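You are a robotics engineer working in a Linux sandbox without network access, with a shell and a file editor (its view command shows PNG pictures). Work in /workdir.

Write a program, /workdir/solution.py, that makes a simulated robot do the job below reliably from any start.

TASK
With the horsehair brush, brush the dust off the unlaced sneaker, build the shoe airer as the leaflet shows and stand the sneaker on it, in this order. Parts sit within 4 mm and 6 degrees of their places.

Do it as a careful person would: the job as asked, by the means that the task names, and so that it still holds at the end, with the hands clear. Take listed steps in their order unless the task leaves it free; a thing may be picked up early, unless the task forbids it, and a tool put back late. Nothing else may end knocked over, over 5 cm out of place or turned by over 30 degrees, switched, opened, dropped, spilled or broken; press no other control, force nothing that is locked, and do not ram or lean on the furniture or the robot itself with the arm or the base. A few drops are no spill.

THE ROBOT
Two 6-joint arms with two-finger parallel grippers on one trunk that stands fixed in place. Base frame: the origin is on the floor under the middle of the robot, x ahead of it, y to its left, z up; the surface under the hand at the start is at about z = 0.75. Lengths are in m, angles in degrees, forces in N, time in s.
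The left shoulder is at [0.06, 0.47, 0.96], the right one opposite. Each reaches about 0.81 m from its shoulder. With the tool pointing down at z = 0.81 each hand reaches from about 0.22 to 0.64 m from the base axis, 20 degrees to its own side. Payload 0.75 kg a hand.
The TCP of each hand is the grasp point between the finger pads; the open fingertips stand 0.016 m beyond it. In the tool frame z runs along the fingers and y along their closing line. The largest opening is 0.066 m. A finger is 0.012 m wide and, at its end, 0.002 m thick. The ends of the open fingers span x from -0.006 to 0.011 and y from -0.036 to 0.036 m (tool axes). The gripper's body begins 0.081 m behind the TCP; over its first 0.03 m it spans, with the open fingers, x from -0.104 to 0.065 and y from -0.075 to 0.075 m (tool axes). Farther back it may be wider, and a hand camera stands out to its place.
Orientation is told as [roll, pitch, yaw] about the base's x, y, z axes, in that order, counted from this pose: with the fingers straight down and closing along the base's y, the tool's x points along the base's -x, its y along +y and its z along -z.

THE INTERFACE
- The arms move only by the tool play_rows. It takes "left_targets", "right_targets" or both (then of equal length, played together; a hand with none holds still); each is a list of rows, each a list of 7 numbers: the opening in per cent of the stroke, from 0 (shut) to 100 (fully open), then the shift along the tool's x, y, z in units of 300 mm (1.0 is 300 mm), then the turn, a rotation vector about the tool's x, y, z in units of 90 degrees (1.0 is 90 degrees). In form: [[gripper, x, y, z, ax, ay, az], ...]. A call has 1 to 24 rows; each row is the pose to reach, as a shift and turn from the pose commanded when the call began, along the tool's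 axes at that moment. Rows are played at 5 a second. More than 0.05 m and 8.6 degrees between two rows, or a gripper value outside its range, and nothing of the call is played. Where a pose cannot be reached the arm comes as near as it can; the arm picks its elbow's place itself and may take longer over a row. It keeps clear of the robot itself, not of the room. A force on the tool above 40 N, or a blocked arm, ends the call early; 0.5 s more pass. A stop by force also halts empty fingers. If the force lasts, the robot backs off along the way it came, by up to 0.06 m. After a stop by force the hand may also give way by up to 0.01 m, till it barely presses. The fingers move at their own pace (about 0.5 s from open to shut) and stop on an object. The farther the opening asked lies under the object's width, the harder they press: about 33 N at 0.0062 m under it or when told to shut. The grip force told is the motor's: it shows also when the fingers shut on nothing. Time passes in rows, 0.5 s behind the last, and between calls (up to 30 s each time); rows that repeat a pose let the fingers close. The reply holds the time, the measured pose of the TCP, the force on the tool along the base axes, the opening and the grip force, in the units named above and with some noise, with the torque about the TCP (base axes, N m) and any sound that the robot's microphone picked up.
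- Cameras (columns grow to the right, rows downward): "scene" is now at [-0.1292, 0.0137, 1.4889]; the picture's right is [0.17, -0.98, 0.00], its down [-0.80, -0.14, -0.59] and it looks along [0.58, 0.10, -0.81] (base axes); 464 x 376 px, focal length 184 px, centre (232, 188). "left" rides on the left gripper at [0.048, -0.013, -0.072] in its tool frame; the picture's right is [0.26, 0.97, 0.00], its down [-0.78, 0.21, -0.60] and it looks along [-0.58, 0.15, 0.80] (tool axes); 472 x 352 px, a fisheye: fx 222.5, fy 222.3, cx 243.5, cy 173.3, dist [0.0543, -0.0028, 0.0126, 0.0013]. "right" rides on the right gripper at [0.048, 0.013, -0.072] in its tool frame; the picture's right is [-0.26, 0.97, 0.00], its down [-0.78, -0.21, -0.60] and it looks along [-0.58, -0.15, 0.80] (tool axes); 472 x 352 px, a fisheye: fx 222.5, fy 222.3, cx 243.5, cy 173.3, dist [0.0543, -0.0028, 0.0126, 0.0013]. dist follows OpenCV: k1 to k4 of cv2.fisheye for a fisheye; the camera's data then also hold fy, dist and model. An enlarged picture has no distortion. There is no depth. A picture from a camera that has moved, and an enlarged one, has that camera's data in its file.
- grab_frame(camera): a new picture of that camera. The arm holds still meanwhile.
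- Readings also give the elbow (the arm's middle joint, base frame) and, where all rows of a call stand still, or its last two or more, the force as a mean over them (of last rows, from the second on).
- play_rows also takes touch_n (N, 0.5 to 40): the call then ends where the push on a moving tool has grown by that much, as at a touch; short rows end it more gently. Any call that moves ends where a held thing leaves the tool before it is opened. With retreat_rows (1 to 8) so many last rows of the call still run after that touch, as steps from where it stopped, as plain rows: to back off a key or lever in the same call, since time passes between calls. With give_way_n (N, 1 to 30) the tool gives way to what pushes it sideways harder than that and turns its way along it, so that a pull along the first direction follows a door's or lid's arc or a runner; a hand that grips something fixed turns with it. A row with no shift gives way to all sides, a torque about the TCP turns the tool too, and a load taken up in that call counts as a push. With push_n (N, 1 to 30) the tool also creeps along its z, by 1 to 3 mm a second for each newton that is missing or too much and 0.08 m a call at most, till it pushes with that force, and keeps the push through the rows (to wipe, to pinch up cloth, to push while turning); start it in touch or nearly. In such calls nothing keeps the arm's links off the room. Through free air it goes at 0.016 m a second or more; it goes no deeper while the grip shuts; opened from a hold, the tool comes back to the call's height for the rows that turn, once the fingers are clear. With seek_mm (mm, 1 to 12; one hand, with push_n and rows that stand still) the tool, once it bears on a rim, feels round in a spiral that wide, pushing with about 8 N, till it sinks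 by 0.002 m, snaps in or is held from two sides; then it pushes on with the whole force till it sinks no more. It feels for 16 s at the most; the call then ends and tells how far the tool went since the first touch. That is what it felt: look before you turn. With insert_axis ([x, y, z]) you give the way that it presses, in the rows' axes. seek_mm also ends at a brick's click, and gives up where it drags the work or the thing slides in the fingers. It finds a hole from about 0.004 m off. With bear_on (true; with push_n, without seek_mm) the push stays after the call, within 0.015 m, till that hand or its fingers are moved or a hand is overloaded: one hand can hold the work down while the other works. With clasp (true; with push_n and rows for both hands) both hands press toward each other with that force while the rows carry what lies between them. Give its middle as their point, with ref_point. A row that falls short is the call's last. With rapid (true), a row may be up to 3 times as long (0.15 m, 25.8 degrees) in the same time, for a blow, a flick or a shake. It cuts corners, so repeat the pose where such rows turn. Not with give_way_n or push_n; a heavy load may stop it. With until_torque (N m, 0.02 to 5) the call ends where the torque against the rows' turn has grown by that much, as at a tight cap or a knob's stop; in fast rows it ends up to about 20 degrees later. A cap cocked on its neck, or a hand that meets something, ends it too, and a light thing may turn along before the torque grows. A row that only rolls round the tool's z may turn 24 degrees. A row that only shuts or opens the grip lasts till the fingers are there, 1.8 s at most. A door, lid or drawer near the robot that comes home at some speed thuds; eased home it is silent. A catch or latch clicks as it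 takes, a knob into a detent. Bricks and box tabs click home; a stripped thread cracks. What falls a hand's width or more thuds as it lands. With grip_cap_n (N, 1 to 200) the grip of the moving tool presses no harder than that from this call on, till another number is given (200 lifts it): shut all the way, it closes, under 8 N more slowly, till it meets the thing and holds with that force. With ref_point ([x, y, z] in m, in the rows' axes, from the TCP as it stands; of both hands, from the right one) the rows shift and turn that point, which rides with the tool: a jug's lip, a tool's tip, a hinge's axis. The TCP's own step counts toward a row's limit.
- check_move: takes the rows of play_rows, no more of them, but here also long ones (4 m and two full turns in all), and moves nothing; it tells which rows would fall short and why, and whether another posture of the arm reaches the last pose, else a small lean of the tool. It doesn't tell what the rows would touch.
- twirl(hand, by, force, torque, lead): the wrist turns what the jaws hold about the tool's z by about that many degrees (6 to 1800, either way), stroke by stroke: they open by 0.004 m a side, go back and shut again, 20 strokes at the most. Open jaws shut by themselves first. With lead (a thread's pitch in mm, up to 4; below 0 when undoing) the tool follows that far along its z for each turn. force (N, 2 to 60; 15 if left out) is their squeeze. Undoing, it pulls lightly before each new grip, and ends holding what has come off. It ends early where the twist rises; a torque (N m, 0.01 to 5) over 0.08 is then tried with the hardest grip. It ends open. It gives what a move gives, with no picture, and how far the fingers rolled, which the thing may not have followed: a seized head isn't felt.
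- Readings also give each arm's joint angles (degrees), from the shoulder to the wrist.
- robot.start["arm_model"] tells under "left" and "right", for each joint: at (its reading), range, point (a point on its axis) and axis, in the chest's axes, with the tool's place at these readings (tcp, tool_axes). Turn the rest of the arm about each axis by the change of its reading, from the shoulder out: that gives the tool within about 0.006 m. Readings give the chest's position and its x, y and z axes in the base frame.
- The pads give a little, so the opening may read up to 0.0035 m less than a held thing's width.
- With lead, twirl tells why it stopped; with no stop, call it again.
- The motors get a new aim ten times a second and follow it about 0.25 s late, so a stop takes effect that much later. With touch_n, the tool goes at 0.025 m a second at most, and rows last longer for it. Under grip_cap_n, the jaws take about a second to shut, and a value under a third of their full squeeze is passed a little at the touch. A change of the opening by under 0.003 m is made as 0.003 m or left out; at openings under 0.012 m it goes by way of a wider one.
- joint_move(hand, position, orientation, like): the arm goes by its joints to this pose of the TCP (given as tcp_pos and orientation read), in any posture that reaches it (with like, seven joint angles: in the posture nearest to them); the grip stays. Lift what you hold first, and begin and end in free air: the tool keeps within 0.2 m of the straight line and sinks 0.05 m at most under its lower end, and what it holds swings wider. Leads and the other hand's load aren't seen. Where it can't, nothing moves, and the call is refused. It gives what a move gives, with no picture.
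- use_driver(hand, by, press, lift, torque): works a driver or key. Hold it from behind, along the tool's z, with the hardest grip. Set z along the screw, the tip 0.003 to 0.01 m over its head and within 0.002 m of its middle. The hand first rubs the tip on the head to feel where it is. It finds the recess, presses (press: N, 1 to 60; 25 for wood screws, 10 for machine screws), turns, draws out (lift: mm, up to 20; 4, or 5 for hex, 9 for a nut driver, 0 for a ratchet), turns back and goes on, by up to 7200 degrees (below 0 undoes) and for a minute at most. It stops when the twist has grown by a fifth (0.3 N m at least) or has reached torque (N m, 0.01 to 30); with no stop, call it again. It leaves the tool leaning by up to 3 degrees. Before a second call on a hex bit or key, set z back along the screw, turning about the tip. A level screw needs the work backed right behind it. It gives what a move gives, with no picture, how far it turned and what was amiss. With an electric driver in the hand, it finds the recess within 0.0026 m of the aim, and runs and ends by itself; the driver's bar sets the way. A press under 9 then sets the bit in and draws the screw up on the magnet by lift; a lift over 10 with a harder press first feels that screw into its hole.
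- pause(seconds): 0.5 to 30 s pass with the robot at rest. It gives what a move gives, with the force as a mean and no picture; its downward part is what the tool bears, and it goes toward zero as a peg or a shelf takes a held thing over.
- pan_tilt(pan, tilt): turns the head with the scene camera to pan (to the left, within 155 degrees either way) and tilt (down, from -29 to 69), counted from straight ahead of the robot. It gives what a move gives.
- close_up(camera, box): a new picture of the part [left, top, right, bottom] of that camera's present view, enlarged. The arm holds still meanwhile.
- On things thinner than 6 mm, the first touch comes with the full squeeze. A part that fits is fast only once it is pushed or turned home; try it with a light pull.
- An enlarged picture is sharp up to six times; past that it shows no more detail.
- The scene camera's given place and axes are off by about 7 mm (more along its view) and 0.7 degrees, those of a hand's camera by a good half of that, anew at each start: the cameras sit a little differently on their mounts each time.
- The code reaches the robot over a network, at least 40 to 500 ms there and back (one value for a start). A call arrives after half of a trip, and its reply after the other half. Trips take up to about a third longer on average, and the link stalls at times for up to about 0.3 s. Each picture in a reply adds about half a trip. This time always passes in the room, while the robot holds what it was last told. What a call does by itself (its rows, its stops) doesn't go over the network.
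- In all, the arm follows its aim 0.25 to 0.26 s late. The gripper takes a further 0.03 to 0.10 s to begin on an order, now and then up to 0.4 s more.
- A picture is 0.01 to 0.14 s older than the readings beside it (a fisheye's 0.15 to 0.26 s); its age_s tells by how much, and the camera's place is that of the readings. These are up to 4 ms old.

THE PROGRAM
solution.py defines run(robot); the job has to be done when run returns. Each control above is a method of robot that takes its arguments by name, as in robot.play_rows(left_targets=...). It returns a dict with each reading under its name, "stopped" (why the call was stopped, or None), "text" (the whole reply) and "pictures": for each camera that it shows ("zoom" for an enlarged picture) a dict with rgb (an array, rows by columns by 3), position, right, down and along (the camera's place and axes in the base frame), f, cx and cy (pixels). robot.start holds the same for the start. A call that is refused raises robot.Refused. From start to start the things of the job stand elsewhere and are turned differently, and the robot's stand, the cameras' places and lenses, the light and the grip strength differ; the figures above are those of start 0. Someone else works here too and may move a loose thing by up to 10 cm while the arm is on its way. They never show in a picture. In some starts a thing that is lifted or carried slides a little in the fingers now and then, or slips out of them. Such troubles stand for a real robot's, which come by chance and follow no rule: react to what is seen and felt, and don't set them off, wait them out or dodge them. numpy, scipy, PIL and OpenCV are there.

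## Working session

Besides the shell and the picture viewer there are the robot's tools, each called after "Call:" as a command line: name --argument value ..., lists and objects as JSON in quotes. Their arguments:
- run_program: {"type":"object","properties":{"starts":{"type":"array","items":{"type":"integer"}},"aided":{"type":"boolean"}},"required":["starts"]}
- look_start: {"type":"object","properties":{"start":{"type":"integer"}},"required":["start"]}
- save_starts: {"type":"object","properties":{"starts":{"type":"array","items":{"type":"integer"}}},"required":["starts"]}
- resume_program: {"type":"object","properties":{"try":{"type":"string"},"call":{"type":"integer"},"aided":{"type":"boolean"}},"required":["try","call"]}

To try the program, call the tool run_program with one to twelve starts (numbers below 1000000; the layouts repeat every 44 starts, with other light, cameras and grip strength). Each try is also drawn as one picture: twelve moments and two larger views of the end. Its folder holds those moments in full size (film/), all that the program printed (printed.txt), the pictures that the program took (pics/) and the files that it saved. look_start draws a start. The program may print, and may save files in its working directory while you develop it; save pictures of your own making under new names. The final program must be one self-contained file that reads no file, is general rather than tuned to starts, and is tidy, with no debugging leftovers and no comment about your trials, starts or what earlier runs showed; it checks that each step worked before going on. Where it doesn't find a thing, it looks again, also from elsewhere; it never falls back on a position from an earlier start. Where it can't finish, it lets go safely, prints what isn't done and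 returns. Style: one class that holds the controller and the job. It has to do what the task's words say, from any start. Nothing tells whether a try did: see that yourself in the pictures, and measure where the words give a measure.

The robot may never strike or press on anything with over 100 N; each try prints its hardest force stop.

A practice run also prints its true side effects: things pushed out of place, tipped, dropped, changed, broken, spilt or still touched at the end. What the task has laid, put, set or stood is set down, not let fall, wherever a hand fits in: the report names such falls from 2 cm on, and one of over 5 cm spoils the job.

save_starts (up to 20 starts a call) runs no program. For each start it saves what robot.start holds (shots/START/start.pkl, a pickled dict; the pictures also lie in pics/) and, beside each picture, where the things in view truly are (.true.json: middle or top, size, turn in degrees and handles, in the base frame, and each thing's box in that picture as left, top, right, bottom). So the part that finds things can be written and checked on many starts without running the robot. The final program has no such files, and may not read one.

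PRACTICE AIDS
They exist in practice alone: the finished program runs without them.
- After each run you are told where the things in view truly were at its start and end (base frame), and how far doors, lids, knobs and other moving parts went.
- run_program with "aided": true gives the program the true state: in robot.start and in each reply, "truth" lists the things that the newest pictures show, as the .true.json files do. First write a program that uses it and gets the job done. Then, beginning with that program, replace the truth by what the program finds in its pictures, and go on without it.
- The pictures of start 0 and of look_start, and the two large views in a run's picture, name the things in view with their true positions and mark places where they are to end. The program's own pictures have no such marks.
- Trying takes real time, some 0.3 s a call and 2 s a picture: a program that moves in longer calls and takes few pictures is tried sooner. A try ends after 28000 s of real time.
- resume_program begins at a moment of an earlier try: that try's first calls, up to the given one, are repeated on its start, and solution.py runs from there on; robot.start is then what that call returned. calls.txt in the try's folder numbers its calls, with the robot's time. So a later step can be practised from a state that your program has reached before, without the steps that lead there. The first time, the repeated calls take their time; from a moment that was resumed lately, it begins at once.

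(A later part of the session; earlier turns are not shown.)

Call:
run_program --starts '[179,133,187,193]' --aided true

```text
start 179: the program ran to its end; ended at 1421 s after 526 calls; force stops 0; side effects: sneaker is still touched; picture: runs/028_start179/film.png
truly, at the start (base frame, m): horsehair brush middle [0.49, -0.107, 0.771], turned -72.0 degrees; unlaced sneaker middle [0.524, 0.118, 0.814], turned -86.0 degrees; notched airer side middle [0.265, 0.26, 0.794], turned -90.0 degrees; notched airer side middle [0.365, 0.26, 0.794], turned -90.0 degrees; heel stop middle [0.315, -0.4, 0.777], turned -90.0 degrees; airer slat middle [0.315, -0.357, 0.763], turned -90.0 degrees; airer slat middle [0.304, -0.314, 0.763], turned -94.0 degrees; airer slat middle [0.315, -0.271, 0.763], turned -90.0 degrees; airer slat middle [0.315, -0.228, 0.763], turned -90.0 degrees; airer slat middle [0.315, -0.185, 0.763], turned -90.0 degrees; airer foot middle [0.315, -0.015, 0.765], turned -90.0 degrees; airer parts board middle [0.315, -0.015, 0.759], turned -90.0 degrees; shoe stacker middle [0.591, -0.295, 0.824], turned -92.0 degrees; laced sneaker middle [0.582, -0.293, 0.805], turned 6.0 degrees; small spray bottle trigger middle [0.475, -0.615, 0.93], turned to -0.0 degrees (shut 0.0, open 20.0); tin lid middle [0.53, -0.485, 0.767], turned -80.0 degrees
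truly, at the end (base frame, m): horsehair brush middle [0.322, -0.32, 0.933], turned 179.0 degrees; unlaced sneaker middle [0.279, 0.084, 0.921], turned 98.0 degrees; notched airer side middle [0.265, 0.26, 0.794], turned -90.0 degrees; notched airer side middle [0.365, 0.26, 0.794], turned -90.0 degrees; heel stop middle [0.315, -0.4, 0.777], turned -90.0 degrees; airer slat middle [0.315, -0.357, 0.763], turned -90.0 degrees; airer slat middle [0.304, -0.314, 0.763], turned -94.0 degrees; airer slat middle [0.315, -0.271, 0.763], turned -90.0 degrees; airer slat middle [0.316, -0.236, 0.763], turned -86.0 degrees; airer slat middle [0.315, -0.185, 0.763], turned -90.0 degrees; airer foot middle [0.315, -0.015, 0.765], turned -90.0 degrees; airer parts board middle [0.315, -0.015, 0.759], turned -90.0 degrees; shoe stacker middle [0.591, -0.295, 0.824], turned -92.0 degrees; laced sneaker middle [0.582, -0.293, 0.805], turned 6.0 degrees; tin lid middle [0.53, -0.485, 0.767], turned -80.0 degrees; leaflet middle [0.31, -0.64, 0.883], turned -90.0 degrees
truly, parts that move: small spray bottle trigger turns from 0 (shut) to 20 (open) degrees: -0 at the start, -0 to -0 on the way, -0 at the end
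too many troubles

start 133: the program ran to its end; ended at 2058 s after 743 calls; force stops 0; side effects: none; picture: runs/028_start133/film.png
truly, at the start (base frame, m): horsehair brush middle [0.479, -0.039, 0.771], turned -91.0 degrees; unlaced sneaker middle [0.572, 0.218, 0.814], turned 118.0 degrees; notched airer side middle [0.265, 0.36, 0.794], turned -90.0 degrees; notched airer side middle [0.365, 0.36, 0.794], turned -90.0 degrees; heel stop middle [0.315, -0.3, 0.777], turned -90.0 degrees; airer slat middle [0.315, -0.257, 0.763], turned -90.0 degrees; airer slat middle [0.315, -0.214, 0.763], turned -90.0 degrees; airer slat middle [0.323, -0.18, 0.763], turned -90.0 degrees; airer slat middle [0.315, -0.128, 0.763], turned -90.0 degrees; airer slat middle [0.315, -0.085, 0.763], turned -90.0 degrees; airer foot middle [0.315, 0.085, 0.765], turned -90.0 degrees; airer parts board middle [0.315, 0.085, 0.759], turned -90.0 degrees; shoe stacker middle [0.591, -0.195, 0.824], turned -92.0 degrees; laced sneaker middle [0.582, -0.193, 0.805], turned 6.0 degrees
truly, at the end (base frame, m): horsehair brush middle [0.464, -0.019, 0.771], turned -91.0 degrees; unlaced sneaker middle [0.318, 0.058, 0.894], turned -91.0 degrees; notched airer side middle [0.258, 0.085, 0.798], turned -90.0 degrees; notched airer side middle [0.374, 0.085, 0.798], turned -90.0 degrees; heel stop middle [0.315, 0.195, 0.816], turned -90.0 degrees; airer slat middle [0.316, -0.025, 0.833], turned -90.0 degrees; airer slat middle [0.316, 0.019, 0.827], turned -90.0 degrees; airer slat middle [0.318, 0.063, 0.821], turned -90.0 degrees; airer slat middle [0.316, 0.107, 0.814], turned -90.0 degrees; airer slat middle [0.318, 0.151, 0.808], turned -90.0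 degrees; small spray bottle trigger middle [0.475, -0.515, 0.93], turned to -0.0 degrees (shut 0.0, open 20.0); leaflet middle [0.31, -0.54, 0.883], turned -90.0 degrees; small spray bottle middle [0.505, -0.51, 0.862], turned 10.0 degrees; shoe dryer switch middle [0.599, -0.685, 0.845], turned to -8.0 degrees (shut -8.0, open 8.0); tin lid middle [0.53, -0.385, 0.767], turned -80.0 degrees
truly, parts that move: small spray bottle trigger turns from 0 (shut) to 20 (open) degrees: -0 at the start, -0 to -0 on the way, -0 at the end; shoe dryer switch turns from -8 (shut) to 8 (open) degrees: -8 at the start, -8 to -8 on the way, -8 at the end
done 2057.2

start 187: the program ran to its end; ended at 946 s after 382 calls; force stops 0; side effects: sneaker is still touched; picture: runs/028_start187/film.png
truly, at the start (base frame, m): horsehair brush middle [0.485, 0.055, 0.771], turned -88.0 degrees; unlaced sneaker middle [0.511, 0.273, 0.814], turned -89.0 degrees; notched airer side middle [0.265, 0.46, 0.794], turned -90.0 degrees; notched airer side middle [0.365, 0.46, 0.794], turned -90.0 degrees; heel stop middle [0.315, -0.2, 0.777], turned -90.0 degrees; airer slat middle [0.315, -0.157, 0.763], turned -90.0 degrees; airer slat middle [0.315, -0.114, 0.763], turned -90.0 degrees; airer slat middle [0.315, -0.071, 0.763], turned -90.0 degrees; airer slat middle [0.315, -0.028, 0.763], turned -90.0 degrees; airer slat middle [0.315, 0.015, 0.763], turned -90.0 degrees; shoe stacker middle [0.591, -0.095, 0.824], turned -92.0 degrees; airer foot middle [0.315, 0.185, 0.765], turned -90.0 degrees; airer parts board middle [0.315, 0.185, 0.759], turned -90.0 degrees; laced sneaker middle [0.582, -0.093, 0.805], turned 6.0 degrees; tin lid middle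 [0.53, -0.285, 0.767], turned -80.0 degrees; microfibre cloth middle [0.67, 0.053, 0.762], its own corners [[0.602, -0.001, 0.757], [0.682, 0.115, 0.768], [0.786, 0.076, 0.752], [0.646, 0.141, 0.768]], 44% lying open
truly, at the end (base frame, m): horsehair brush middle [0.328, -0.125, 0.918], turned 180.0 degrees; unlaced sneaker middle [0.307, 0.15, 0.876], turned 105.0 degrees; notched airer side middle [0.265, 0.46, 0.794], turned -90.0 degrees; notched airer side middle [0.365, 0.46, 0.794], turned -90.0 degrees; heel stop middle [0.315, -0.2, 0.777], turned -90.0 degrees; airer slat middle [0.315, -0.157, 0.763], turned -90.0 degrees; airer slat middle [0.315, -0.114, 0.763], turned -90.0 degrees; airer slat middle [0.315, -0.071, 0.763], turned -90.0 degrees; airer slat middle [0.315, -0.028, 0.763], turned -90.0 degrees; airer slat middle [0.315, 0.015, 0.763], turned -90.0 degrees; airer foot middle [0.315, 0.185, 0.765], turned -90.0 degrees; airer parts board middle [0.315, 0.185, 0.759], turned -90.0 degrees; shoe stacker middle [0.591, -0.095, 0.824], turned -92.0 degrees; laced sneaker middle [0.582, -0.093, 0.805], turned 6.0 degrees; tin lid middle [0.53, -0.285, 0.767], turned -80.0 degrees; leaflet middle [0.31, -0.44, 0.883], turned -90.0 degrees
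truly, parts that move: small spray bottle trigger turns from 0 (shut) to 20 (open) degrees: -0 at the start, -0 to -0 on the way, -0 at the end; shoe dryer switch turns from -8 (shut) to 8 (open) degrees: -8 at the start, -8 to -8 on the way, -8 at the end
too many troubles

start 193: the program ran to its end; ended at 1107 s after 412 calls; force stops 0; side effects: sneaker is still touched; picture: runs/028_start193/film.png
truly, at the start (base frame, m): horsehair brush middle [0.587, -0.017, 0.771], turned -86.0 degrees; unlaced sneaker middle [0.651, 0.27, 0.814], turned 89.0 degrees; notched airer side middle [0.365, 0.36, 0.794], turned -90.0 degrees; notched airer side middle [0.465, 0.36, 0.794], turned -90.0 degrees; heel stop middle [0.415, -0.3, 0.777], turned -90.0 degrees; airer slat middle [0.415, -0.257, 0.763], turned -90.0 degrees; airer slat middle [0.415, -0.214, 0.763], turned -90.0 degrees; airer slat middle [0.415, -0.171, 0.763], turned -90.0 degrees; airer slat middle [0.415, -0.128, 0.763], turned -90.0 degrees; airer slat middle [0.415, -0.085, 0.763], turned -90.0 degrees; airer foot middle [0.415, 0.085, 0.765], turned -90.0 degrees; airer parts board middle [0.415, 0.085, 0.759], turned -90.0 degrees; shoe stacker middle [0.691, -0.195, 0.824], turned -92.0 degrees; laced sneaker middle [0.682, -0.193, 0.805], turned 6.0 degrees; leaflet middle [0.41, -0.54, 0.883], turned -90.0 degrees; tin lid middle [0.63, -0.385, 0.767], turned -80.0 degrees
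truly, at the end (base frame, m): horsehair brush middle [0.406, -0.224, 0.886], turned -180.0 degrees; unlaced sneaker middle [0.636, 0.307, 0.833], turned -75.0 degrees; notched airer side middle [0.365, 0.36, 0.794], turned -90.0 degrees; notched airer side middle [0.465, 0.36, 0.794], turned -90.0 degrees; heel stop middle [0.415, -0.3, 0.777], turned -90.0 degrees; airer slat middle [0.415, -0.257, 0.763], turned -90.0 degrees; airer slat middle [0.415, -0.214, 0.763], turned -90.0 degrees; airer slat middle [0.415, -0.171, 0.763], turned -90.0 degrees; airer slat middle [0.415, -0.128, 0.763], turned -90.0 degrees; airer slat middle [0.415, -0.085, 0.763], turned -90.0 degrees; shoelace middle [0.743, 0.534, 0.752]; shoe stacker middle [0.691, -0.195, 0.824], turned -92.0 degrees; laced sneaker middle [0.682, -0.193, 0.805], turned 6.0 degrees; tin lid middle [0.63, -0.385, 0.767], turned -80.0 degrees; airer parts board middle [0.415, 0.085, 0.759], turned -90.0 degrees; leaflet middle [0.41, -0.54, 0.883], turned -90.0 degrees
truly, parts that move: small spray bottle trigger turns from 0 (shut) to 20 (open) degrees: -0 at the start, -0 to -0 on the way, -0 at the end
too many troubles
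```

```bash
cd /workdir; cat ev; cat tmp/mb.txt | cut -c1-260; for r in 179 133 187 193; do echo == $r; grep -E "TROUBLE|PICK|picked|CLEAN|RELEASED|RECOVER|FIND|no photo|STOP" runs/028_start$r/dev.txt | cut -c1-200; done
```

```text
#!/bin/bash
# ev run [from [to]] : events of a run
awk -v a=${2:-0} -v b=${3:-99999} '{n=substr($1,2)+0; if(n>=a&&n<=b)print}' /workdir/runs/$1/dev.txt | grep -E "${G:-PICK|PUT|RELEASED|TROUBLE|FIND|STOP|CLEAN}" | sed -E 's/RuntimeError//; s/  +/ /g; s/\[ /[/g; s/ \]/]/g; s/-0\.( |\])/0\1/g; s/([0-9])\.( |\])/\1\2/g' | cut -c1-${W:-170}
0 brush:R5/lean16 sneak:L13 >220,220 sneak:L15 FAIL brush_sneaker: a pose is out of the right hand's reach go < rub < clean < clean < brush_sneaker cpu 31 pics 67
1 brush:R2 sneak:L37/lean-28 >220,220 sneak:L13 >220,220 sneak:L15 >190,220 [1036s] cpu 47 pics 106
2 brush:R7/lean16 sneak:L13 >220,220 sneak:L15 >190,220 [1143s] cpu 56 pics 100
4 brush:R3/lean8 sneak:L14 >220,220 sneak:L15 >190,220 [988s] cpu 49 pics 100
5 brush:R2 sneak:L37/lean-28 >220,220 sneak:L13 >220,220 sneak:L15 >190,220 [1057s] cpu 49 pics 106
7 brush:R2/lean8 sneak:L17/lean-14 >220,220 sneak:L15 >190,220 [1092s] cpu 44 pics 100
9 brush:R2/lean8 sneak:L37/lean-28 >220,220 sneak:L13 >220,220 sneak:L15 FAIL brush_sneaker: a pose is out of the right hand's reach go < rub < clean < clean < brush_sneaker cpu 34 pics 83
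10 brush:R1 sneak:L23/lean-28 >220,220 sneak:L15 >190,220 [981s] cpu 42 pics 100
11 brush:L9 >0,-60 brush:R2 sneak:L13 >190,220 sneak:L16 >190,220 [1170s] cpu 74 pics 109
12 brush:L7 >0,-60 brush:R2/lean8 sneak:L14 >220,220 sneak:L15 >190,220 [1129s] cpu 62 pics 109
13 brush:R3/lean8 sneak:L13 >220,220 sneak:L15 >190,220 [981s] cpu 47 pics 100
14 brush:R6/lean16 sneak:L16/lean7 >220,220 sneak:L13 >190,220 [982s] cpu 41 pics 100
16 brush:R9/lean22 sneak:L13 >220,220 sneak:L15 >190,220 [1147s] cpu 57 pics 100
17 brush:L14/lean16 >0,-60 brush:R1 sneak:L22/lean-28 >220,220 sneak:L15 >190,220 [1094s] cpu 51 pics 109
18 brush:R3/lean-8 sneak:L13 >220,220 sneak:L15 >190,220 [1059s] cpu 53 pics 100
19 brush:R8/lean-22 sneak:L15 >220,220 sneak:L15 FAIL brush_sneaker: the brush does not reach a part of the sneaker station < clean < clean < brush_sneaker cpu 51 pics 81
== 179
#17 FIND slat
#18 FIND heel stop
#19 FIND brush
#20 FIND sneaker
#36 PICK brush right cost 1.5 grasp [ 28.   0.  36.   0.  -0. 180.] lean 0 t=76
#44  picked w=39.2
#47 PICK sneaker left cost 13.1 grasp [-65.  35.  79.   9.  -9.   8.] lean 0 t=97
#54  picked w=7.7
#82 CLEAN 0 gain 0.024 [24.  1.] t=199
#108 CLEAN 1 gain 0.029 [23.  6. -0.] t=283
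#125 TROUBLE RuntimeError("a pose is out of the right hand's reach") go<rub<clean<clean<clean<brush_sneaker t=352
#125 RECOVER
#135 RELEASED sneaker off [ 1.4 -0.4  0.   0.   0.  -0.2] misplaced [1.5 0.8 0. ] TRUE(208 132 814 y-86 t0) err(1.1 -0.2 -1.4) t=370
#149 RELEASED brush off [-0.6  0.5  0.   0.   0.  -0.4] misplaced [0.7 0.9 0. ] TRUE(1 61 781 y-91 t0) err(-0.7 -0.4 -0.2) t=400
#161 PICK brush right cost 1.1 grasp [ 28.   0.  36.   0.  -0. 180.] lean 0 t=400
#168  picked w=39.2
#171 PICK sneaker left cost 15.1 grasp [-65.  35.  79.   9.  -9.   8.] lean 0 t=425
#178  picked w=8.0
#193 CLEAN 2 gain 0.019 [0.] t=495
#212 CLEAN 3 gain 0.027 [27. -0.] t=573
#248 CLEAN 4 gain 0.053 [39. 14.  1.] t=719
#267 CLEAN 5 gain 0.020 [19.  1.] t=784
#294 CLEAN 6 gain 0.027 [ 6.  6. 14.  2.] t=878
#323 CLEAN 7 gain 0.022 [26. -4.] t=992
#350 CLEAN 8 gain 0.001 [ 6.  1. -4. -1.] t=1090
#406 TROUBLE RuntimeError('the sneaker does not go into its place') put<put<carry<brush_sneaker t=1168
#406 RECOVER
#416 RELEASED sneaker off [-0.7 11.4  0.  -0.  -0.   4.1] misplaced [ 4.7 20.8  0. ] TRUE(219 133 814 y-82 t0) err(1.3 0.5 -1.3) t=1186
#430 RELEASED brush off [-0.9  0.5  0.  -0.  -0.  -0.6] misplaced [1.1 1.1 0. ] TRUE(2 62 781 y-90 t0) err(-0.9 -0.4 -0.2) t=1214
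#442 PICK brush right cost 1.2 grasp [ 28.   0.  36.   0.  -0. 180.] lean 0 t=1214
#449  picked w=39.2
#452 PICK sneaker left cost 15.2 grasp [-65. -35.  79.  -9.  -9.  -8.] lean 0 t=1240
#454 TROUBLE RuntimeError('the sneaker is not where it was') watch<pick<pick<carry<bring<brush_sneaker t=1248
#454 RECOVER
#468 RELEASED brush off [-2.1  1.9  0.   0.   0.  -0.4] misplaced [2.2 2.2 0. ] TRUE(2 63 781 y-90 t0) err(-0.4 -0.9 -0.2) t=1280
#479 FIND sneaker
#481 PICK brush right cost 1.3 grasp [ 28.   0.  36.   0.  -0. 180.] lean 0 t=1280
#488  picked w=39.2
#491 PICK sneaker left cost 17.1 grasp [-65. -35.  79.  -9.  -9.  -8.] lean 0 t=1309
#498  picked w=7.7
#526 TROUBLE RuntimeError('the brush has shifted in the fingers') watch_load<watch_load<rest_brush<rub<clean<clean<clean<brush_sneaker t=1421
== 133
#17 FIND slat
#18 FIND heel stop
#19 FIND brush
#20 FIND sneaker
#36 PICK brush right cost 2.0 grasp [ 30.   0.  38.   0. -20.   0.] lean 0 t=81
#44  picked w=38.9
#47 PICK sneaker left cost 37.3 grasp [-78.  36.  78.   8.   1.   8.] lean -28 t=104
#55  picked w=9.3
#66 RELEASED sneaker off [ 1.  -1.7  0.   0.   0.  -1.2] misplaced [2.1 4.5 0. ] TRUE(217 220 814 y-76 t0) err(2.5 -0.4 -1.5) t=150
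#66 PICK sneaker left cost 13.3 grasp [-65.  35.  79.   9.  -9.   8.] lean 0 t=150
#73  picked w=7.8
#107 CLEAN 0 gain 0.025 [10. 15. -0.] t=263
#128 CLEAN 1 gain 0.031 [24.  6.  0.] t=331
#145 CLEAN 2 gain 0.022 [22.  0.] t=392
#172 CLEAN 3 gain 0.040 [23. 13.  3.] t=501
#189 CLEAN 4 gain 0.021 [21.  0.] t=563
#208 CLEAN 5 gain 0.014 [14. -0.] t=626
#223 CLEAN 6 gain 0.030 [30. -0.] t=672
#240 CLEAN 7 gain 0.021 [21. -0.] t=725
#255 CLEAN 8 gain 0.008 [ 26. -18.] t=776
#279 RELEASED sneaker off [ 2.1 -0.9  0.   0.   0.  -0.2] misplaced [2.3 1.3 0. ] TRUE(218 219 814 y-75 t0) err(2.5 -0.3 -1.5) t=840
#280 PICK sneaker left cost 15.4 grasp [-65. -35.  79.  -9.  -9.  -8.] lean 0 t=840
#287  picked w=8.1
#318 CLEAN 9 gain 0.037 [38. -1.] t=966
#354 CLEAN 10 gain 0.025 [ 6. 18.  0.] t=1115
#381 CLEAN 11 gain 0.042 [16. 27. -0.] t=1218
#400 CLEAN 12 gain 0.017 [17.  0.] t=1286
#417 CLEAN 13 gain 0.032 [36. -4.] t=1349
#434 CLEAN 14 gain 0.021 [20.  1.] t=1398
#461 CLEAN 15 gain -0.004 [ 0.  6. -5. -6.] t=1477
#465 no photo no free way for the left hand
#482 RELEASED sneaker off [-0.1  1.5  0.   0.   0.  -1. ] misplaced [1.1 3.9 0. ] TRUE(191 221 814 y-91 t0) err(1.7 0.1 -1.5) t=1554
#496 RELEASED brush off [ 0.9  0.9  0.   0.  -0.  -0.4] misplaced [1.1 1.3 0. ] TRUE(149 -104 771 y-91 t0) err(-0.4 -0.4 -0.1) t=1579
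#498 PICK side left cost 1.0 grasp [ -0.  -4.  52.   0.   0. -90.] lean 0 t=1579
#505  picked w=7.0
#518 RELEASED side off [0.9 0.3 0.  0.  0.  0.1] misplaced [1.1 0.4 0. ] TRUE(58 0 798 y-90 t0) err(0.9 0.0 0.9) t=1625
#519 PICK side left cost 0.8 grasp [ -0.  -4.  52.   0.   0. -90.] lean 0 t=1625
#526  picked w=7.0
#539 RELEASED side off [ 0.4 -0.6  0.   0.   0.   0.1] misplaced [0.6 0.6 0. ] TRUE(-58 -1 798 y-90 t0) err(0.4 0.7 0.9) t=1666
#540 PICK heel stop right cost 17.4 grasp [-25.   0.  39.   0. -10.   0.] lean -24 t=1666
#547  picked w=14.2
#560 RELEASED heel stop off [ 1.   0.6  0.   0.   0.  -0.2] misplaced [1.1 0.9 0. ] TRUE(1 -22 834 y-90 t0) err(-0.1 0.4 -0.6) t=1712
#560 PICK heel stop left cost 0.9 grasp [ 4.  0. 38.  0.  0.  0.] lean 0 t=1712
#567  picked w=13.9
#580 RELEASED heel stop off [-0.5  0.4  0.   0.   0.  -0.1] misplaced [0.5 0.6 0. ] TRUE(-1 110 816 y-90 t0) err(1.0 0.3 -0.8) t=1748
#581 PICK slat left cost 8.9 grasp [-9.  0. 21.  0.  0.  0.] lean -10 t=1748
#589  picked w=13.9
#602 RELEASED slat off [1.2 0.1 0.  0.  0.  0. ] misplaced [1.2 0.1 0. ] TRUE(2 66 808 y-90 t0) err(-0.5 -0.0 -0.2) t=1789
#603 PICK slat right cost 5.6 grasp [ -5.   0.  24.   0. -30.   0.] lean 0 t=1789
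#610  picked w=13.9
#616 TROUBLE RuntimeError("a pose is out of the right hand's reach") go<put<put<carry<bring<install<build_airer t=1814
#616 RECOVER
#629 RELEASED slat off [-0.3  0.3  0.   0.   0.   0. ] misplaced [0.3 0.4 0. ] TRUE(0 -22 821 y-90 t0) err(-0.3 0.2 -1.1) t=1843
#642 PICK slat left cost 1.3 grasp [ 4.  0. 21.  0.  0.  0.] lean 0 t=1843
#649  picked w=13.9
#662 RELEASED slat off [-0.4 -0.3  0.   0.   0.   0. ] misplaced [0.4 0.3 0. ] TRUE(0 22 814 y-90 t0) err(-0.3 -0.3 -0.1) t=1888
#663 PICK slat right cost 5.5 grasp [-12.   0.  23.   0. -10.   0.] lean -10 t=1888
#670  picked w=13.9
#683 RELEASED slat off [ 1.2  0.1  0.   0.   0.  -0.2] misplaced [1.2 0.4 0. ] TRUE(2 -22 821 y-90 t0) err(-0.9 0.1 -1.1) t=1928
#684 PICK slat right cost 2.0 grasp [ 4.  0. 21.  0.  0.  0.] lean 0 t=1928
#691  picked w=13.9
#704 RELEASED slat off [-0.1  0.5  0.   0.   0.  -0.2] misplaced [0.1 0.7 0. ] TRUE(0 -65 827 y-90 t0) err(-0.4 -0.6 -1.0) t=1966
#705 PICK slat right cost 2.7 grasp [ 4.  0. 21.  0.  0.  0.] lean -10 t=1966
#712  picked w=13.9
#725 RELEASED slat off [ 0.1  0.5  0.   0.   0.  -0.2] misplaced [0.2 0.7 0. ] TRUE(0 -109 833 y-90 t0) err(-0.3 -0.6 -0.9) t=2002
#726 PICK sneaker left cost 8.7 grasp [-78.  36.  78.   8.   1.   8.] lean 0 t=2002
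#733  picked w=8.4
#743 RELEASED sneaker off [ 4.5  3.   0.  -0.  -0.  -0.7] misplaced [5.1 4.5 0. ] TRUE(3 -27 894 y-91 t8) err(0.3 -1.1 -2.8) t=2057
== 187
#17 FIND slat
#18 FIND heel stop
#19 FIND brush
#20 FIND sneaker
#36 PICK brush left cost 8.6 grasp [-14.   0.  38.   0. -20.   0.] lean 0 t=72
#44  picked w=39.0
#47 TROUBLE RuntimeError('the brush has shifted in the fingers') watch_load<watch_load<put<put<carry<bring<brush_sneaker t=91
#47 RECOVER
#60 RELEASED brush off [-1.2  1.3  0.  -0.  -0.   0.5] misplaced [1.4 1.7 0. ] TRUE(172 -129 771 y-87 t0) err(-0.9 -0.1 -0.0) t=116
#72 PICK brush left cost 8.6 grasp [  -7.    0.   36.   16.   -0. -179.] lean 0 t=116
#79  picked w=39.0
#92 RELEASED brush off [2.7 0.1 0.  0.  0.  0.4] misplaced [2.9 0.4 0. ] TRUE(0 -63 781 y-90 t0) err(-0.3 0.3 -0.2) t=158
#92 PICK brush right cost 1.9 grasp [ 34.   0.  38.  31.  -0. 177.] lean 0 t=158
#99  picked w=39.0
#102 PICK sneaker left cost 13.3 grasp [-65.  35.  79.   9.  -9.   8.] lean 0 t=175
#109  picked w=8.0
#152 CLEAN 0 gain 0.026 [17.  9.  0.] t=316
#173 CLEAN 1 gain 0.020 [19.  1.] t=389
#183 TROUBLE RuntimeError('no free way for the right hand') travel<rub<clean<clean<clean<brush_sneaker t=421
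#183 RECOVER
#193 RELEASED sneaker off [-0.7  2.5  0.  -0.   0.  -0.3] misplaced [0.9 3.1 0. ] TRUE(199 89 814 y-90 t0) err(1.2 -1.0 -1.4) t=444
#206 RELEASED brush off [-1.5  1.7  0.  -0.   0.  -0.3] misplaced [1.6 1.9 0. ] TRUE(2 -62 781 y-90 t0) err(-0.3 0.3 -0.2) t=478
#218 PICK brush right cost 2.1 grasp [ 34.   0.  38.  31.  -0. 177.] lean 0 t=478
#225  picked w=39.0
#228 PICK sneaker left cost 15.3 grasp [-65.  35.  79.   9.  -9.   8.] lean 0 t=501
#235  picked w=7.7
#239 TROUBLE RuntimeError('no free way for the right hand') travel<rub<clean<clean<clean<brush_sneaker t=530
#239 RECOVER
#249 RELEASED sneaker off [-0.1  1.4  0.  -0.  -0.  -0.9] misplaced [0.9 3.5 0. ] TRUE(200 89 814 y-90 t0) err(1.6 -0.7 -1.4) t=552
#262 RELEASED brush off [-0.7  1.2  0.   0.   0.  -0.4] misplaced [0.9 1.6 0. ] TRUE(2 -60 781 y-90 t0) err(-1.1 0.7 -0.2) t=584
#274 PICK brush right cost 2.0 grasp [ 34.   0.  38.  31.  -0. 177.] lean 0 t=584
#281  picked w=39.0
#284 PICK sneaker left cost 15.5 grasp [-65. -35.  79.  -9.  -9.  -8.] lean 0 t=606
#291  picked w=8.0
#327 CLEAN 9 gain 0.028 [28.  0.] t=744
#360 CLEAN 10 gain 0.033 [24.  8.  1.] t=870
#382 TROUBLE RuntimeError('the brush has shifted in the fingers') watch_load<watch_load<rest_brush<rub<clean<clean<clean<brush_sneaker t=945
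== 193
#17 FIND slat
#18 FIND heel stop
#19 FIND brush
#20 FIND sneaker
#36 PICK brush left cost 15.6 grasp [-32.   0.  38.   0. -40.   0.] lean 22 t=72
#45  picked w=40.7
#48 TROUBLE RuntimeError('the brush has shifted in the fingers') watch_load<watch_load<put<put<carry<bring<brush_sneaker t=92
#48 RECOVER
#58 RELEASED brush off [ 2.4  3.9  0.  -0.   0.   0.2] misplaced [2.4 4.1 0. ] TRUE(176 -103 771 y-86 t0) err(-2.1 -2.1 0.0) t=117
#70 PICK brush left cost 16.1 grasp [ -37.    0.   34.   47.   -0. -174.] lean 22 t=117
#75 TROUBLE RuntimeError("a pose is out of the left hand's reach") go<pick<pick<carry<bring<brush_sneaker t=132
#75 RECOVER
#89 PICK brush left cost 17.6 grasp [ -39.    0.   32.   62.   -0. -169.] lean 22 t=138
#97  picked w=43.7
#100 TROUBLE RuntimeError('the brush has shifted in the fingers') watch_load<watch_load<put<put<carry<bring<brush_sneaker t=161
#100 RECOVER
#109 FIND brush
#110 RELEASED brush off [ 6.8 -6.9  0.   0.   0.  -4.6] misplaced [ 8.6 11.3  0. ] TRUE(-7 -7 781 y-95 t0) err(-0.0 0.3 -0.2) t=186
#122 PICK brush right cost 3.7 grasp [ 34.   0.  38.  31.  -0. 177.] lean 0 t=186
#129  picked w=39.1
#132 PICK sneaker left cost 22.7 grasp [-65.  35.  79.   9.  -9.   8.] lean -28 t=208
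#139  picked w=8.4
#174 CLEAN 0 gain 0.027 [27.  1.] t=320
#197 CLEAN 1 gain 0.026 [22.  4.] t=396
#222 CLEAN 2 gain 0.030 [28.  1.] t=502
#249 CLEAN 3 gain 0.012 [10.  2.] t=605
#285 CLEAN 4 gain 0.036 [25. 11.  0.] t=746
#318 CLEAN 5 gain 0.015 [ 9.  8. -1.] t=856
#337 CLEAN 6 gain 0.034 [33.  1.] t=916
#358 CLEAN 7 gain 0.026 [27. -2.] t=982
#379 CLEAN 8 gain 0.024 [18.  6. -0.] t=1051
#403 RELEASED sneaker off [2.  2.6 0.  0.  0.  0.9] misplaced [2.8 4.6 0. ] TRUE(221 220 814 y-74 t0) err(4.9 -2.6 -1.5) t=1093
#404 PICK sneaker left cost 15.4 grasp [-65. -35.  79.  -9.  -9.  -8.] lean 0 t=1093
#411  picked w=7.2
#412 TROUBLE RuntimeError('the brush does not reach a part of the sneaker') station<clean<brush_sneaker t=1107
```

View /workdir/runs/028_start133/film.png

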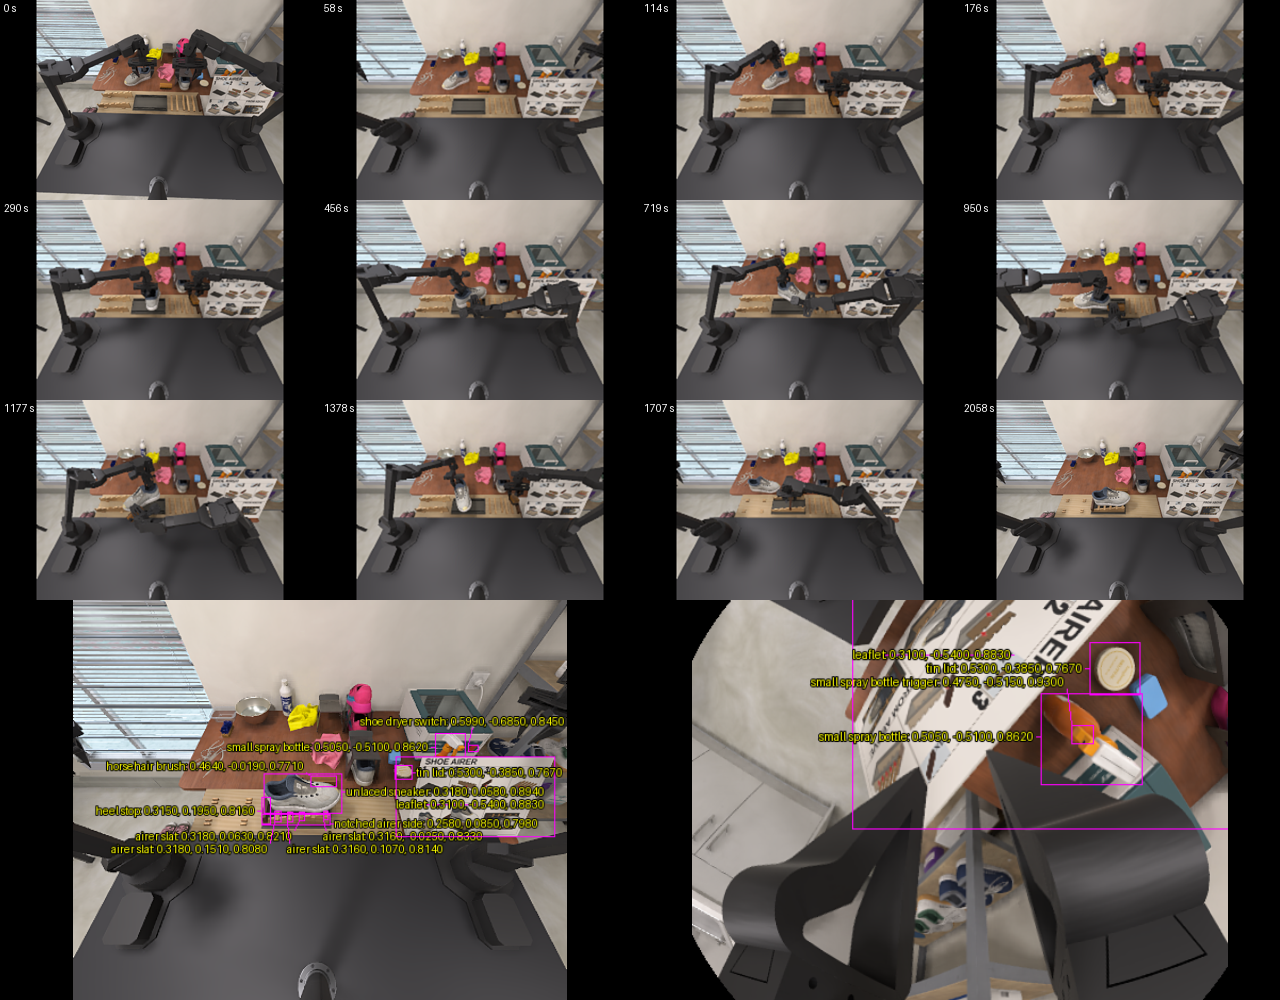

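```bash
cd /workdir; cat tmp/ba.py; ./py tmp/ba.py 028_start133; G="brush" W=200 ./ev 028_start187 36 60;  G="brush" W=200 ./ev 028_start193 36 110
```

```text
import sys; sys.argv=sys.argv
from unwrap import *
def pairs(run):
    PH=pickle.load(open(f'/workdir/runs/{run}/ph.pkl','rb')); D={p['tag']:p for p in PH}
    return [(D[t],D[('after',3-t[1],t[2])]) for t in D if t[0]=='before' and ('after',3-t[1],t[2]) in D]
r=[diff(a,b) for run in sys.argv[1:] for a,b in pairs(run)]
tile([x[0] for x in r],4)
#36 m brush OK 119/132 s0.84 (479 49 750.0 y-87.9) TRUE(170 -130 771 y-88 t0) err(-0.9 -0.2 -0.2) brush[0.1 0.2 0 0 0 0.3] 0.1s
#36 PICK brush left cost 8.6 grasp [-14 0 38 0 -20 0] lean 0 t=72
#38 m brush OK 58/62 s0.80 (480 49 750.1 y-88.1) TRUE(170 -130 771 y-88 t0) err(-0.4 -0.5 -0.1) tool[-0.7 -1 -0.4 0.1 0.1 -0.1] brush[0.5 -0.3 0.1 0.1 0 -0.3] 0.1s
#40 m brush OK 63/92 s0.53 (480 49 750.2 y-88.2) TRUE(170 -130 771 y-88 t0) err(-0.2 -0.4 -0.0) tool[0.4 -0.1 -1.2 0 -0.1 0] brush[0.2 0.2 0.1 0.1 0 0] 0.1s
#44 PUT brush left (0 -60 4.0 y-90.0)
#47 m brush BAD 138/222 721/859 s0.39 (311 121 795.1 y-90.3) TRUE(0 -64 819 y-90 t1) err(0.5 5.1 -3.1) tool[0 0 0 0 0 0] [0 0 0 0 0 0] foot[0 0 0 0 0 0] 0.5s
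#47 m brush BAD 144/222 727/866 s0.54 (311 121 795.1 y-90.3) TRUE(0 -64 819 y-90 t1) err(0.5 5.1 -3.1) tool[0 0 0 0 0 0] [0 0 0 0 0 0] foot[0 0 0 0 0 0] 0.6s
#47 m brush BAD 93/222 708/854 s0.12 (311 134 792.2 y-90.3) TRUE(0 -64 819 y-90 t1) err(0.5 11.6 -7.3) tool[0 0 0 0 0 0] [0 0 0 0 0 0] foot[0 0 0 0 0 0] 0.5s
#47 m brush BAD 103/223 713/849 s0.20 (311 109 802.5 y-90.4) TRUE(0 -64 819 y-90 t1) err(0.4 0.5 3.1) tool[0 0 0 0 0 0] [0 0 0 0 0 0] foot[0 0 0 0 0 0] 0.8s
#47 m brush BAD 28/163 717/896 s0.19 (311 148 794.0 y-90.2) TRUE(0 -64 819 y-90 t1) err(0.6 19.1 -9.0) tool[0 0 0 0 0 0] [0 0 0 0 0 0] foot[0 0 0 0 0 0] 0.7s
#47 m brush BAD 35/166 728/875 s0.64 (311 100 813.5 y-90.5) TRUE(0 -64 819 y-90 t1) err(0.4 -1.8 10.4) tool[0 0 0 0 0 0] [0 0 0 0 0 0] foot[0 0 0 0 0 0] 0.6s
#47 m brush BAD 138/222 721/859 s0.39 (311 121 795.1 y-90.3) TRUE(0 -64 819 y-90 t1) err(0.5 5.1 -3.1) tool[0 0 0 0 0 0] [0 0 0 0 0 0] foot[0 0 0 0 0 0] 0.4s
#47 TROUBLE ('the brush has shifted in the fingers') watch_load<watch_load<put<put<carry<bring<brush_sneaker t=91
#47 PUT brush left (171 -129 -5.8 y-87.9)
#50 m brush BAD 87/183 s0.23 (481 48 802.3 y-88.0) TRUE(170 -134 825 y-88 t1) err(0.6 2.7 -1.9) tool[0 0 0 0 0 0] [0 0 0 0 0 0] 0.2s
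#50 m brush OK 106/184 s0.50 (481 45 804.8 y-88.3) TRUE(170 -134 825 y-88 t1) err(-0.2 -0.4 0.6) tool[-1.2 -0.5 -0.5 -0.1 0.1 0.1] [-3.3 -0.2 -1.9 -1.7 0.1 1] 0.4s
#53 m brush OK 121/183 s0.47 (479 48 770.1 y-88.3) TRUE(169 -130 791 y-88 t1) err(-0.1 -1.1 -0.1) tool[0.8 0.4 -1.6 0.1 -0.1 0.2] [0 0 -0.2 0.2 0 0] 0.3s
#56 m brush OK 125/187 s0.62 (482 50 750.6 y-87.9) TRUE(172 -128 772 y-88 t2) err(-0.5 -1.0 -0.6) tool[-0.3 0.2 -0.4 0.2 0 0] [-0.1 0 0.1 -0.1 -0.3 0] 0.4s
#60 m brush OK 119/132 s0.90 (481 50 750.2 y-87.7) TRUE(172 -129 771 y-87 t0) err(-0.9 -0.1 -0.0) brush[1.2 1.2 0 0 0 0.5] 0.1s
#60 RELEASED brush off [-1.2 1.3 0 0 0 0.5] misplaced [1.4 1.7 0] TRUE(172 -129 771 y-87 t0) err(-0.9 -0.1 -0.0) t=116
#36 m brush OK 112/120 s0.93 (587 -29 750.0 y-87.1) TRUE(172 -102 771 y-86 t0) err(-1.7 -2.1 -0.2) brush[0 0 0 0 0 0.3] 0.2s
#36 PICK brush left cost 15.6 grasp [-32 0 38 0 -40 0] lean 22 t=72
#39 m brush OK 35/35 s1.00 (586 -28 750.1 y-87.2) TRUE(172 -102 771 y-86 t0) err(-2.8 -0.5 -0.1) tool[0.1 1 -4.7 0.4 0.1 0.3] brush[-1 1.6 0.1 0.1 0 -0.1] 0.1s
#41 m brush OK 50/78 s0.58 (587 -28 750.2 y-86.8) TRUE(172 -102 771 y-86 t0) err(-2.2 -1.0 0.0) tool[-0.2 0.3 -2.2 0.1 0.2 0.2] brush[0.6 -0.4 0.1 0 -0.1 0.4] 0.1s
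#45 PUT brush left (0 -60 4.0 y-90.0)
#48 m brush BAD 73/191 757/860 s0.21 (415 17 796.6 y-91.0) TRUE(-4 -65 815 y-91 t12) err(1.7 7.1 2.4) tool[0 0 0 0 0 0] [0 0 0 0 0 0] foot[0 0 0 0 0 0] 0.4s
#48 m brush BAD 116/195 769/862 s0.44 (415 17 796.6 y-91.0) TRUE(-4 -65 815 y-91 t12) err(1.7 7.1 2.4) tool[0 0 0 0 0 0] [0 0 0 0 0 0] foot[0 0 0 0 0 0] 0.7s
#48 m brush BAD 68/188 771/865 s0.29 (415 30 787.3 y-91.1) TRUE(-4 -65 815 y-91 t12) err(1.7 13.3 -8.2) tool[0 0 0 0 0 0] [0 0 0 0 0 0] foot[0 0 0 0 0 0] 0.6s
#48 m brush BAD 54/190 764/858 s0.21 (415 8 809.8 y-90.9) TRUE(-4 -65 815 y-91 t12) err(1.7 4.9 14.4) tool[0 0 0 0 0 0] [0 0 0 0 0 0] foot[0 0 0 0 0 0] 0.6s
#48 m brush BAD 33/166 737/924 s0.23 (415 46 783.1 y-91.2) TRUE(-4 -65 815 y-91 t12) err(1.9 22.7 -16.0) tool[0 0 0 0 0 0] [0 0 0 0 0 0] foot[0 0 0 0 0 0] 0.7s
#48 m brush BAD 31/189 774/870 s0.21 (415 4 825.4 y-90.9) TRUE(-4 -65 815 y-91 t12) err(1.7 7.0 26.4) tool[0 0 0 0 0 0] [0 0 0 0 0 0] foot[0 0 0 0 0 0] 0.7s
#48 m brush BAD 73/191 757/860 s0.21 (415 17 796.6 y-91.0) TRUE(-4 -65 815 y-91 t12) err(1.7 7.1 2.4) tool[0 0 0 0 0 0] [0 0 0 0 0 0] foot[0 0 0 0 0 0] 0.5s
#48 TROUBLE ('the brush has shifted in the fingers') watch_load<watch_load<put<put<carry<bring<brush_sneaker t=92
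#48 PUT brush left (171 -101 -5.8 y-86.0)
#51 m brush BAD 60/158 s0.24 (598 -29 809.4 y-86.7) TRUE(172 -108 827 y-87 t11) err(1.1 3.8 1.6) tool[0 0 0 0 0 0] [0 0 0 0 0 0] 0.2s
#51 m brush BAD 93/163 s0.39 (598 -29 809.4 y-86.7) TRUE(172 -108 827 y-87 t11) err(1.1 3.8 1.6) tool[0 0 0 0 0 0] [0 0 0 0 0 0] 0.3s
#51 m brush BAD 81/168 s0.21 (601 -16 800.7 y-78.9) TRUE(172 -108 827 y-87 t11) err(4.7 10.1 -8.2) tool[0 0 0 0 0 0] [0 0 0 0 0 0] 0.3s
#51 m brush BAD 89/160 s0.38 (594 -38 821.7 y-94.6) TRUE(172 -108 827 y-87 t11) err(-3.3 1.5 12.8) tool[0 0 0 0 0 0] [0 0 0 0 0 0] 0.3s
#51 m brush BAD 31/147 s0.30 (602 0 796.7 y-69.3) TRUE(172 -108 827 y-87 t11) err(7.2 19.5 -15.5) tool[0 0 0 0 0 0] [0 0 0 0 0 0] 0.2s
#51 m brush BAD 24/167 s0.18 (588 -43 836.2 y-104.3) TRUE(172 -108 827 y-87 t11) err(-7.9 3.3 23.9) tool[0 0 0 0 0 0] [0 0 0 0 0 0] 0.3s
#51 m brush BAD 60/158 s0.24 (598 -29 809.4 y-86.7) TRUE(172 -108 827 y-87 t11) err(1.1 3.8 1.6) tool[0 0 0 0 0 0] [0 0 0 0 0 0] 0.2s
#58 m brush OK 109/119 s0.89 (591 -30 750.2 y-86.6) TRUE(176 -103 771 y-86 t0) err(-2.1 -2.1 0.0) brush[4.1 -2.2 0 0 0 0.2] 0.1s
#58 RELEASED brush off [2.4 3.9 0 0 0 0.2] misplaced [2.4 4.1 0] TRUE(176 -103 771 y-86 t0) err(-2.1 -2.1 0.0) t=117
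#68 m brush OK 106/119 s0.86 (591 -30 750.2 y-86.8) TRUE(176 -103 771 y-86 t0) err(-2.0 -2.3 0.0) brush[0.1 -0.1 0 0 0 -0.2] 0.2s
#70 m brush OK 107/119 s0.86 (591 -30 750.2 y-86.6) TRUE(176 -103 771 y-86 t0) err(-2.1 -2.2 0.0) brush[-0.1 0.1 0 0 0 0.3] 0.1s
#70 PICK brush left cost 16.1 grasp [-37 0 34 47 0 -174] lean 22 t=117
#73 m brush OK 66/76 s0.77 (592 -30 750.3 y-86.6) TRUE(176 -103 771 y-86 t0) err(-1.1 -2.5 0.1) tool[-1.1 1.9 1 0.5 0.3 -0.3] brush[1 -0.3 0 0 0 0] 0.2s
#75 m brush OK 79/93 s0.72 (593 -30 750.3 y-86.9) TRUE(176 -103 771 y-86 t0) err(-0.3 -1.9 0.1) tool[-0.7 0.3 -1.8 0 0 0] brush[0.9 0.6 0 0.1 0 -0.3] 0.1s
#75 TROUBLE ("a pose is out of the left hand's reach") go<pick<pick<carry<bring<brush_sneaker t=132
#87 m brush OK 107/119 s0.89 (591 -30 750.3 y-86.5) TRUE(176 -103 771 y-86 t0) err(-2.1 -2.1 0.1) brush[-1.8 -0.3 0 0 0 0.4] 0.1s
#89 m brush OK 111/120 s0.86 (591 -30 750.3 y-86.6) TRUE(176 -103 771 y-86 t0) err(-2.1 -2.1 0.1) brush[-0.1 0 0 0 0 -0.1] 0.1s
#89 PICK brush left cost 17.6 grasp [-39 0 32 62 0 -169] lean 22 t=138
#92 m brush OK 67/73 s0.88 (592 -30 750.3 y-86.6) TRUE(176 -103 771 y-86 t0) err(-1.2 -2.4 0.1) tool[-0.1 0.2 -0.5 0.3 0 -0.1] brush[1 -0.3 0 0.1 0 -0.1] 0.1s
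#94 m brush OK 80/90 s0.84 (593 -30 750.4 y-86.8) TRUE(176 -103 771 y-86 t0) err(-0.6 -2.0 0.2) tool[0 -0.4 0.2 0.1 0 0] brush[0.6 0.4 0 0.1 0 -0.1] 0.1s
#97 PUT brush left (0 -60 4.0 y-90.0)
#100 m brush BAD 80/201 775/834 s0.22 (417 17 799.2 y-90.7) TRUE(-5 -62 816 y-91 t22) err(4.7 4.4 4.0) tool[0 0 0 0 0 0] [0 0 0 0 0 0] foot[0 0 0 0 0 0] 0.3s
#100 m brush BAD 101/196 782/831 s0.51 (417 17 799.2 y-90.7) TRUE(-5 -62 816 y-91 t22) err(4.7 4.4 4.0) tool[0 0 0 0 0 0] [0 0 0 0 0 0] foot[0 0 0 0 0 0] 0.5s
#100 m brush BAD 58/202 748/794 s0.27 (417 8 813.7 y-91.0) TRUE(-5 -62 816 y-91 t22) err(4.6 2.5 17.3) tool[0 0 0 0 0 0] [0 0 0 0 0 0] foot[0 0 0 0 0 0] 0.4s
#100 m brush BAD 81/230 788/843 s0.35 (417 31 788.5 y-90.4) TRUE(-5 -62 816 y-91 t22) err(5.0 10.7 -7.9) tool[0 0 0 0 0 0] [0 0 0 0 0 0] foot[0 0 0 0 0 0] 0.6s
#100 m brush BAD 44/197 743/790 s0.17 (417 5 830.5 y-91.3) TRUE(-5 -62 816 y-91 t22) err(4.4 5.2 30.4) tool[0 0 0 0 0 0] [0 0 0 0 0 0] foot[0 0 0 0 0 0] 0.5s
#100 m brush BAD 47/219 814/937 s0.31 (418 47 783.2 y-90.1) TRUE(-5 -62 816 y-91 t22) err(5.2 20.7 -16.9) tool[0 0 0 0 0 0] [0 0 0 0 0 0] foot[0 0 0 0 0 0] 0.6s
#100 m brush BAD 80/201 775/834 s0.22 (417 17 799.2 y-90.7) TRUE(-5 -62 816 y-91 t22) err(4.7 4.4 4.0) tool[0 0 0 0 0 0] [0 0 0 0 0 0] foot[0 0 0 0 0 0] 0.4s
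#100 TROUBLE ('the brush has shifted in the fingers') watch_load<watch_load<put<put<carry<bring<brush_sneaker t=161
#100 PUT brush left (0 0 4.0 y-90.0)
#103 m brush BAD 85/196 901/1024 s0.26 (417 77 793.8 y-90.5) TRUE(-6 -2 810 y-91 t23) err(6.3 3.9 4.6) tool[0 0 0 0 0 0] [0 0 0 0 0 0] foot[0 0 0 0 0 0] 0.4s
#103 m brush BAD 111/188 900/1024 s0.44 (417 77 793.8 y-90.5) TRUE(-6 -2 810 y-91 t23) err(6.3 3.9 4.6) tool[0 0 0 0 0 0] [0 0 0 0 0 0] foot[0 0 0 0 0 0] 0.7s
#103 m brush BAD 53/195 869/960 s0.22 (417 68 808.3 y-90.4) TRUE(-6 -2 810 y-91 t23) err(6.4 2.0 17.9) tool[0 0 0 0 0 0] [0 0 0 0 0 0] foot[0 0 0 0 0 0] 0.6s
#103 m brush BAD 83/231 914/1054 s0.37 (417 90 783.2 y-90.7) TRUE(-6 -2 810 y-91 t23) err(6.3 10.2 -7.3) tool[0 0 0 0 0 0] [0 0 0 0 0 0] foot[0 0 0 0 0 0] 0.8s
#103 m brush BAD 39/190 841/920 s0.15 (417 64 825.1 y-90.3) TRUE(-6 -2 810 y-91 t23) err(6.5 4.7 31.0) tool[0 0 0 0 0 0] [0 0 0 0 0 0] foot[0 0 0 0 0 0] 0.7s
#103 m brush BAD 41/186 939/1122 s0.11 (418 107 777.8 y-90.8) TRUE(-6 -2 810 y-91 t23) err(6.4 20.3 -16.2) tool[0 0 0 0 0 0] [0 0 0 0 0 0] foot[0 0 0 0 0 0] 0.8s
#103 m brush BAD 85/196 901/1024 s0.26 (417 77 793.8 y-90.5) TRUE(-6 -2 810 y-91 t23) err(6.3 3.9 4.6) tool[0 0 0 0 0 0] [0 0 0 0 0 0] foot[0 0 0 0 0 0] 0.4s
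#109 m brush BAD 50/137 s0.09 (417 75 760.0 y-90.8) TRUE(-7 -7 781 y-95 t0) err(7.0 7.0 -0.2) brush[0 0 0 0 0 0] 0.2s
#109 m brush BAD 81/137 s0.12 (417 75 760.0 y-90.8) TRUE(-7 -7 781 y-95 t0) err(7.0 7.0 -0.2) brush[0 0 0 0 0 0] 0.4s
#109 m brush BAD 48/137 s0.09 (417 75 760.0 y-90.8) TRUE(-7 -7 781 y-95 t0) err(7.0 7.0 -0.2) brush[0 0 0 0 0 0] 0.2s
#109 FIND brush
#110 RELEASED brush off [6.8 -6.9 0 0 0 -4.6] misplaced [8.6 11.3 0] TRUE(-7 -7 781 y-95 t0) err(-0.0 0.3 -0.2) t=186
```

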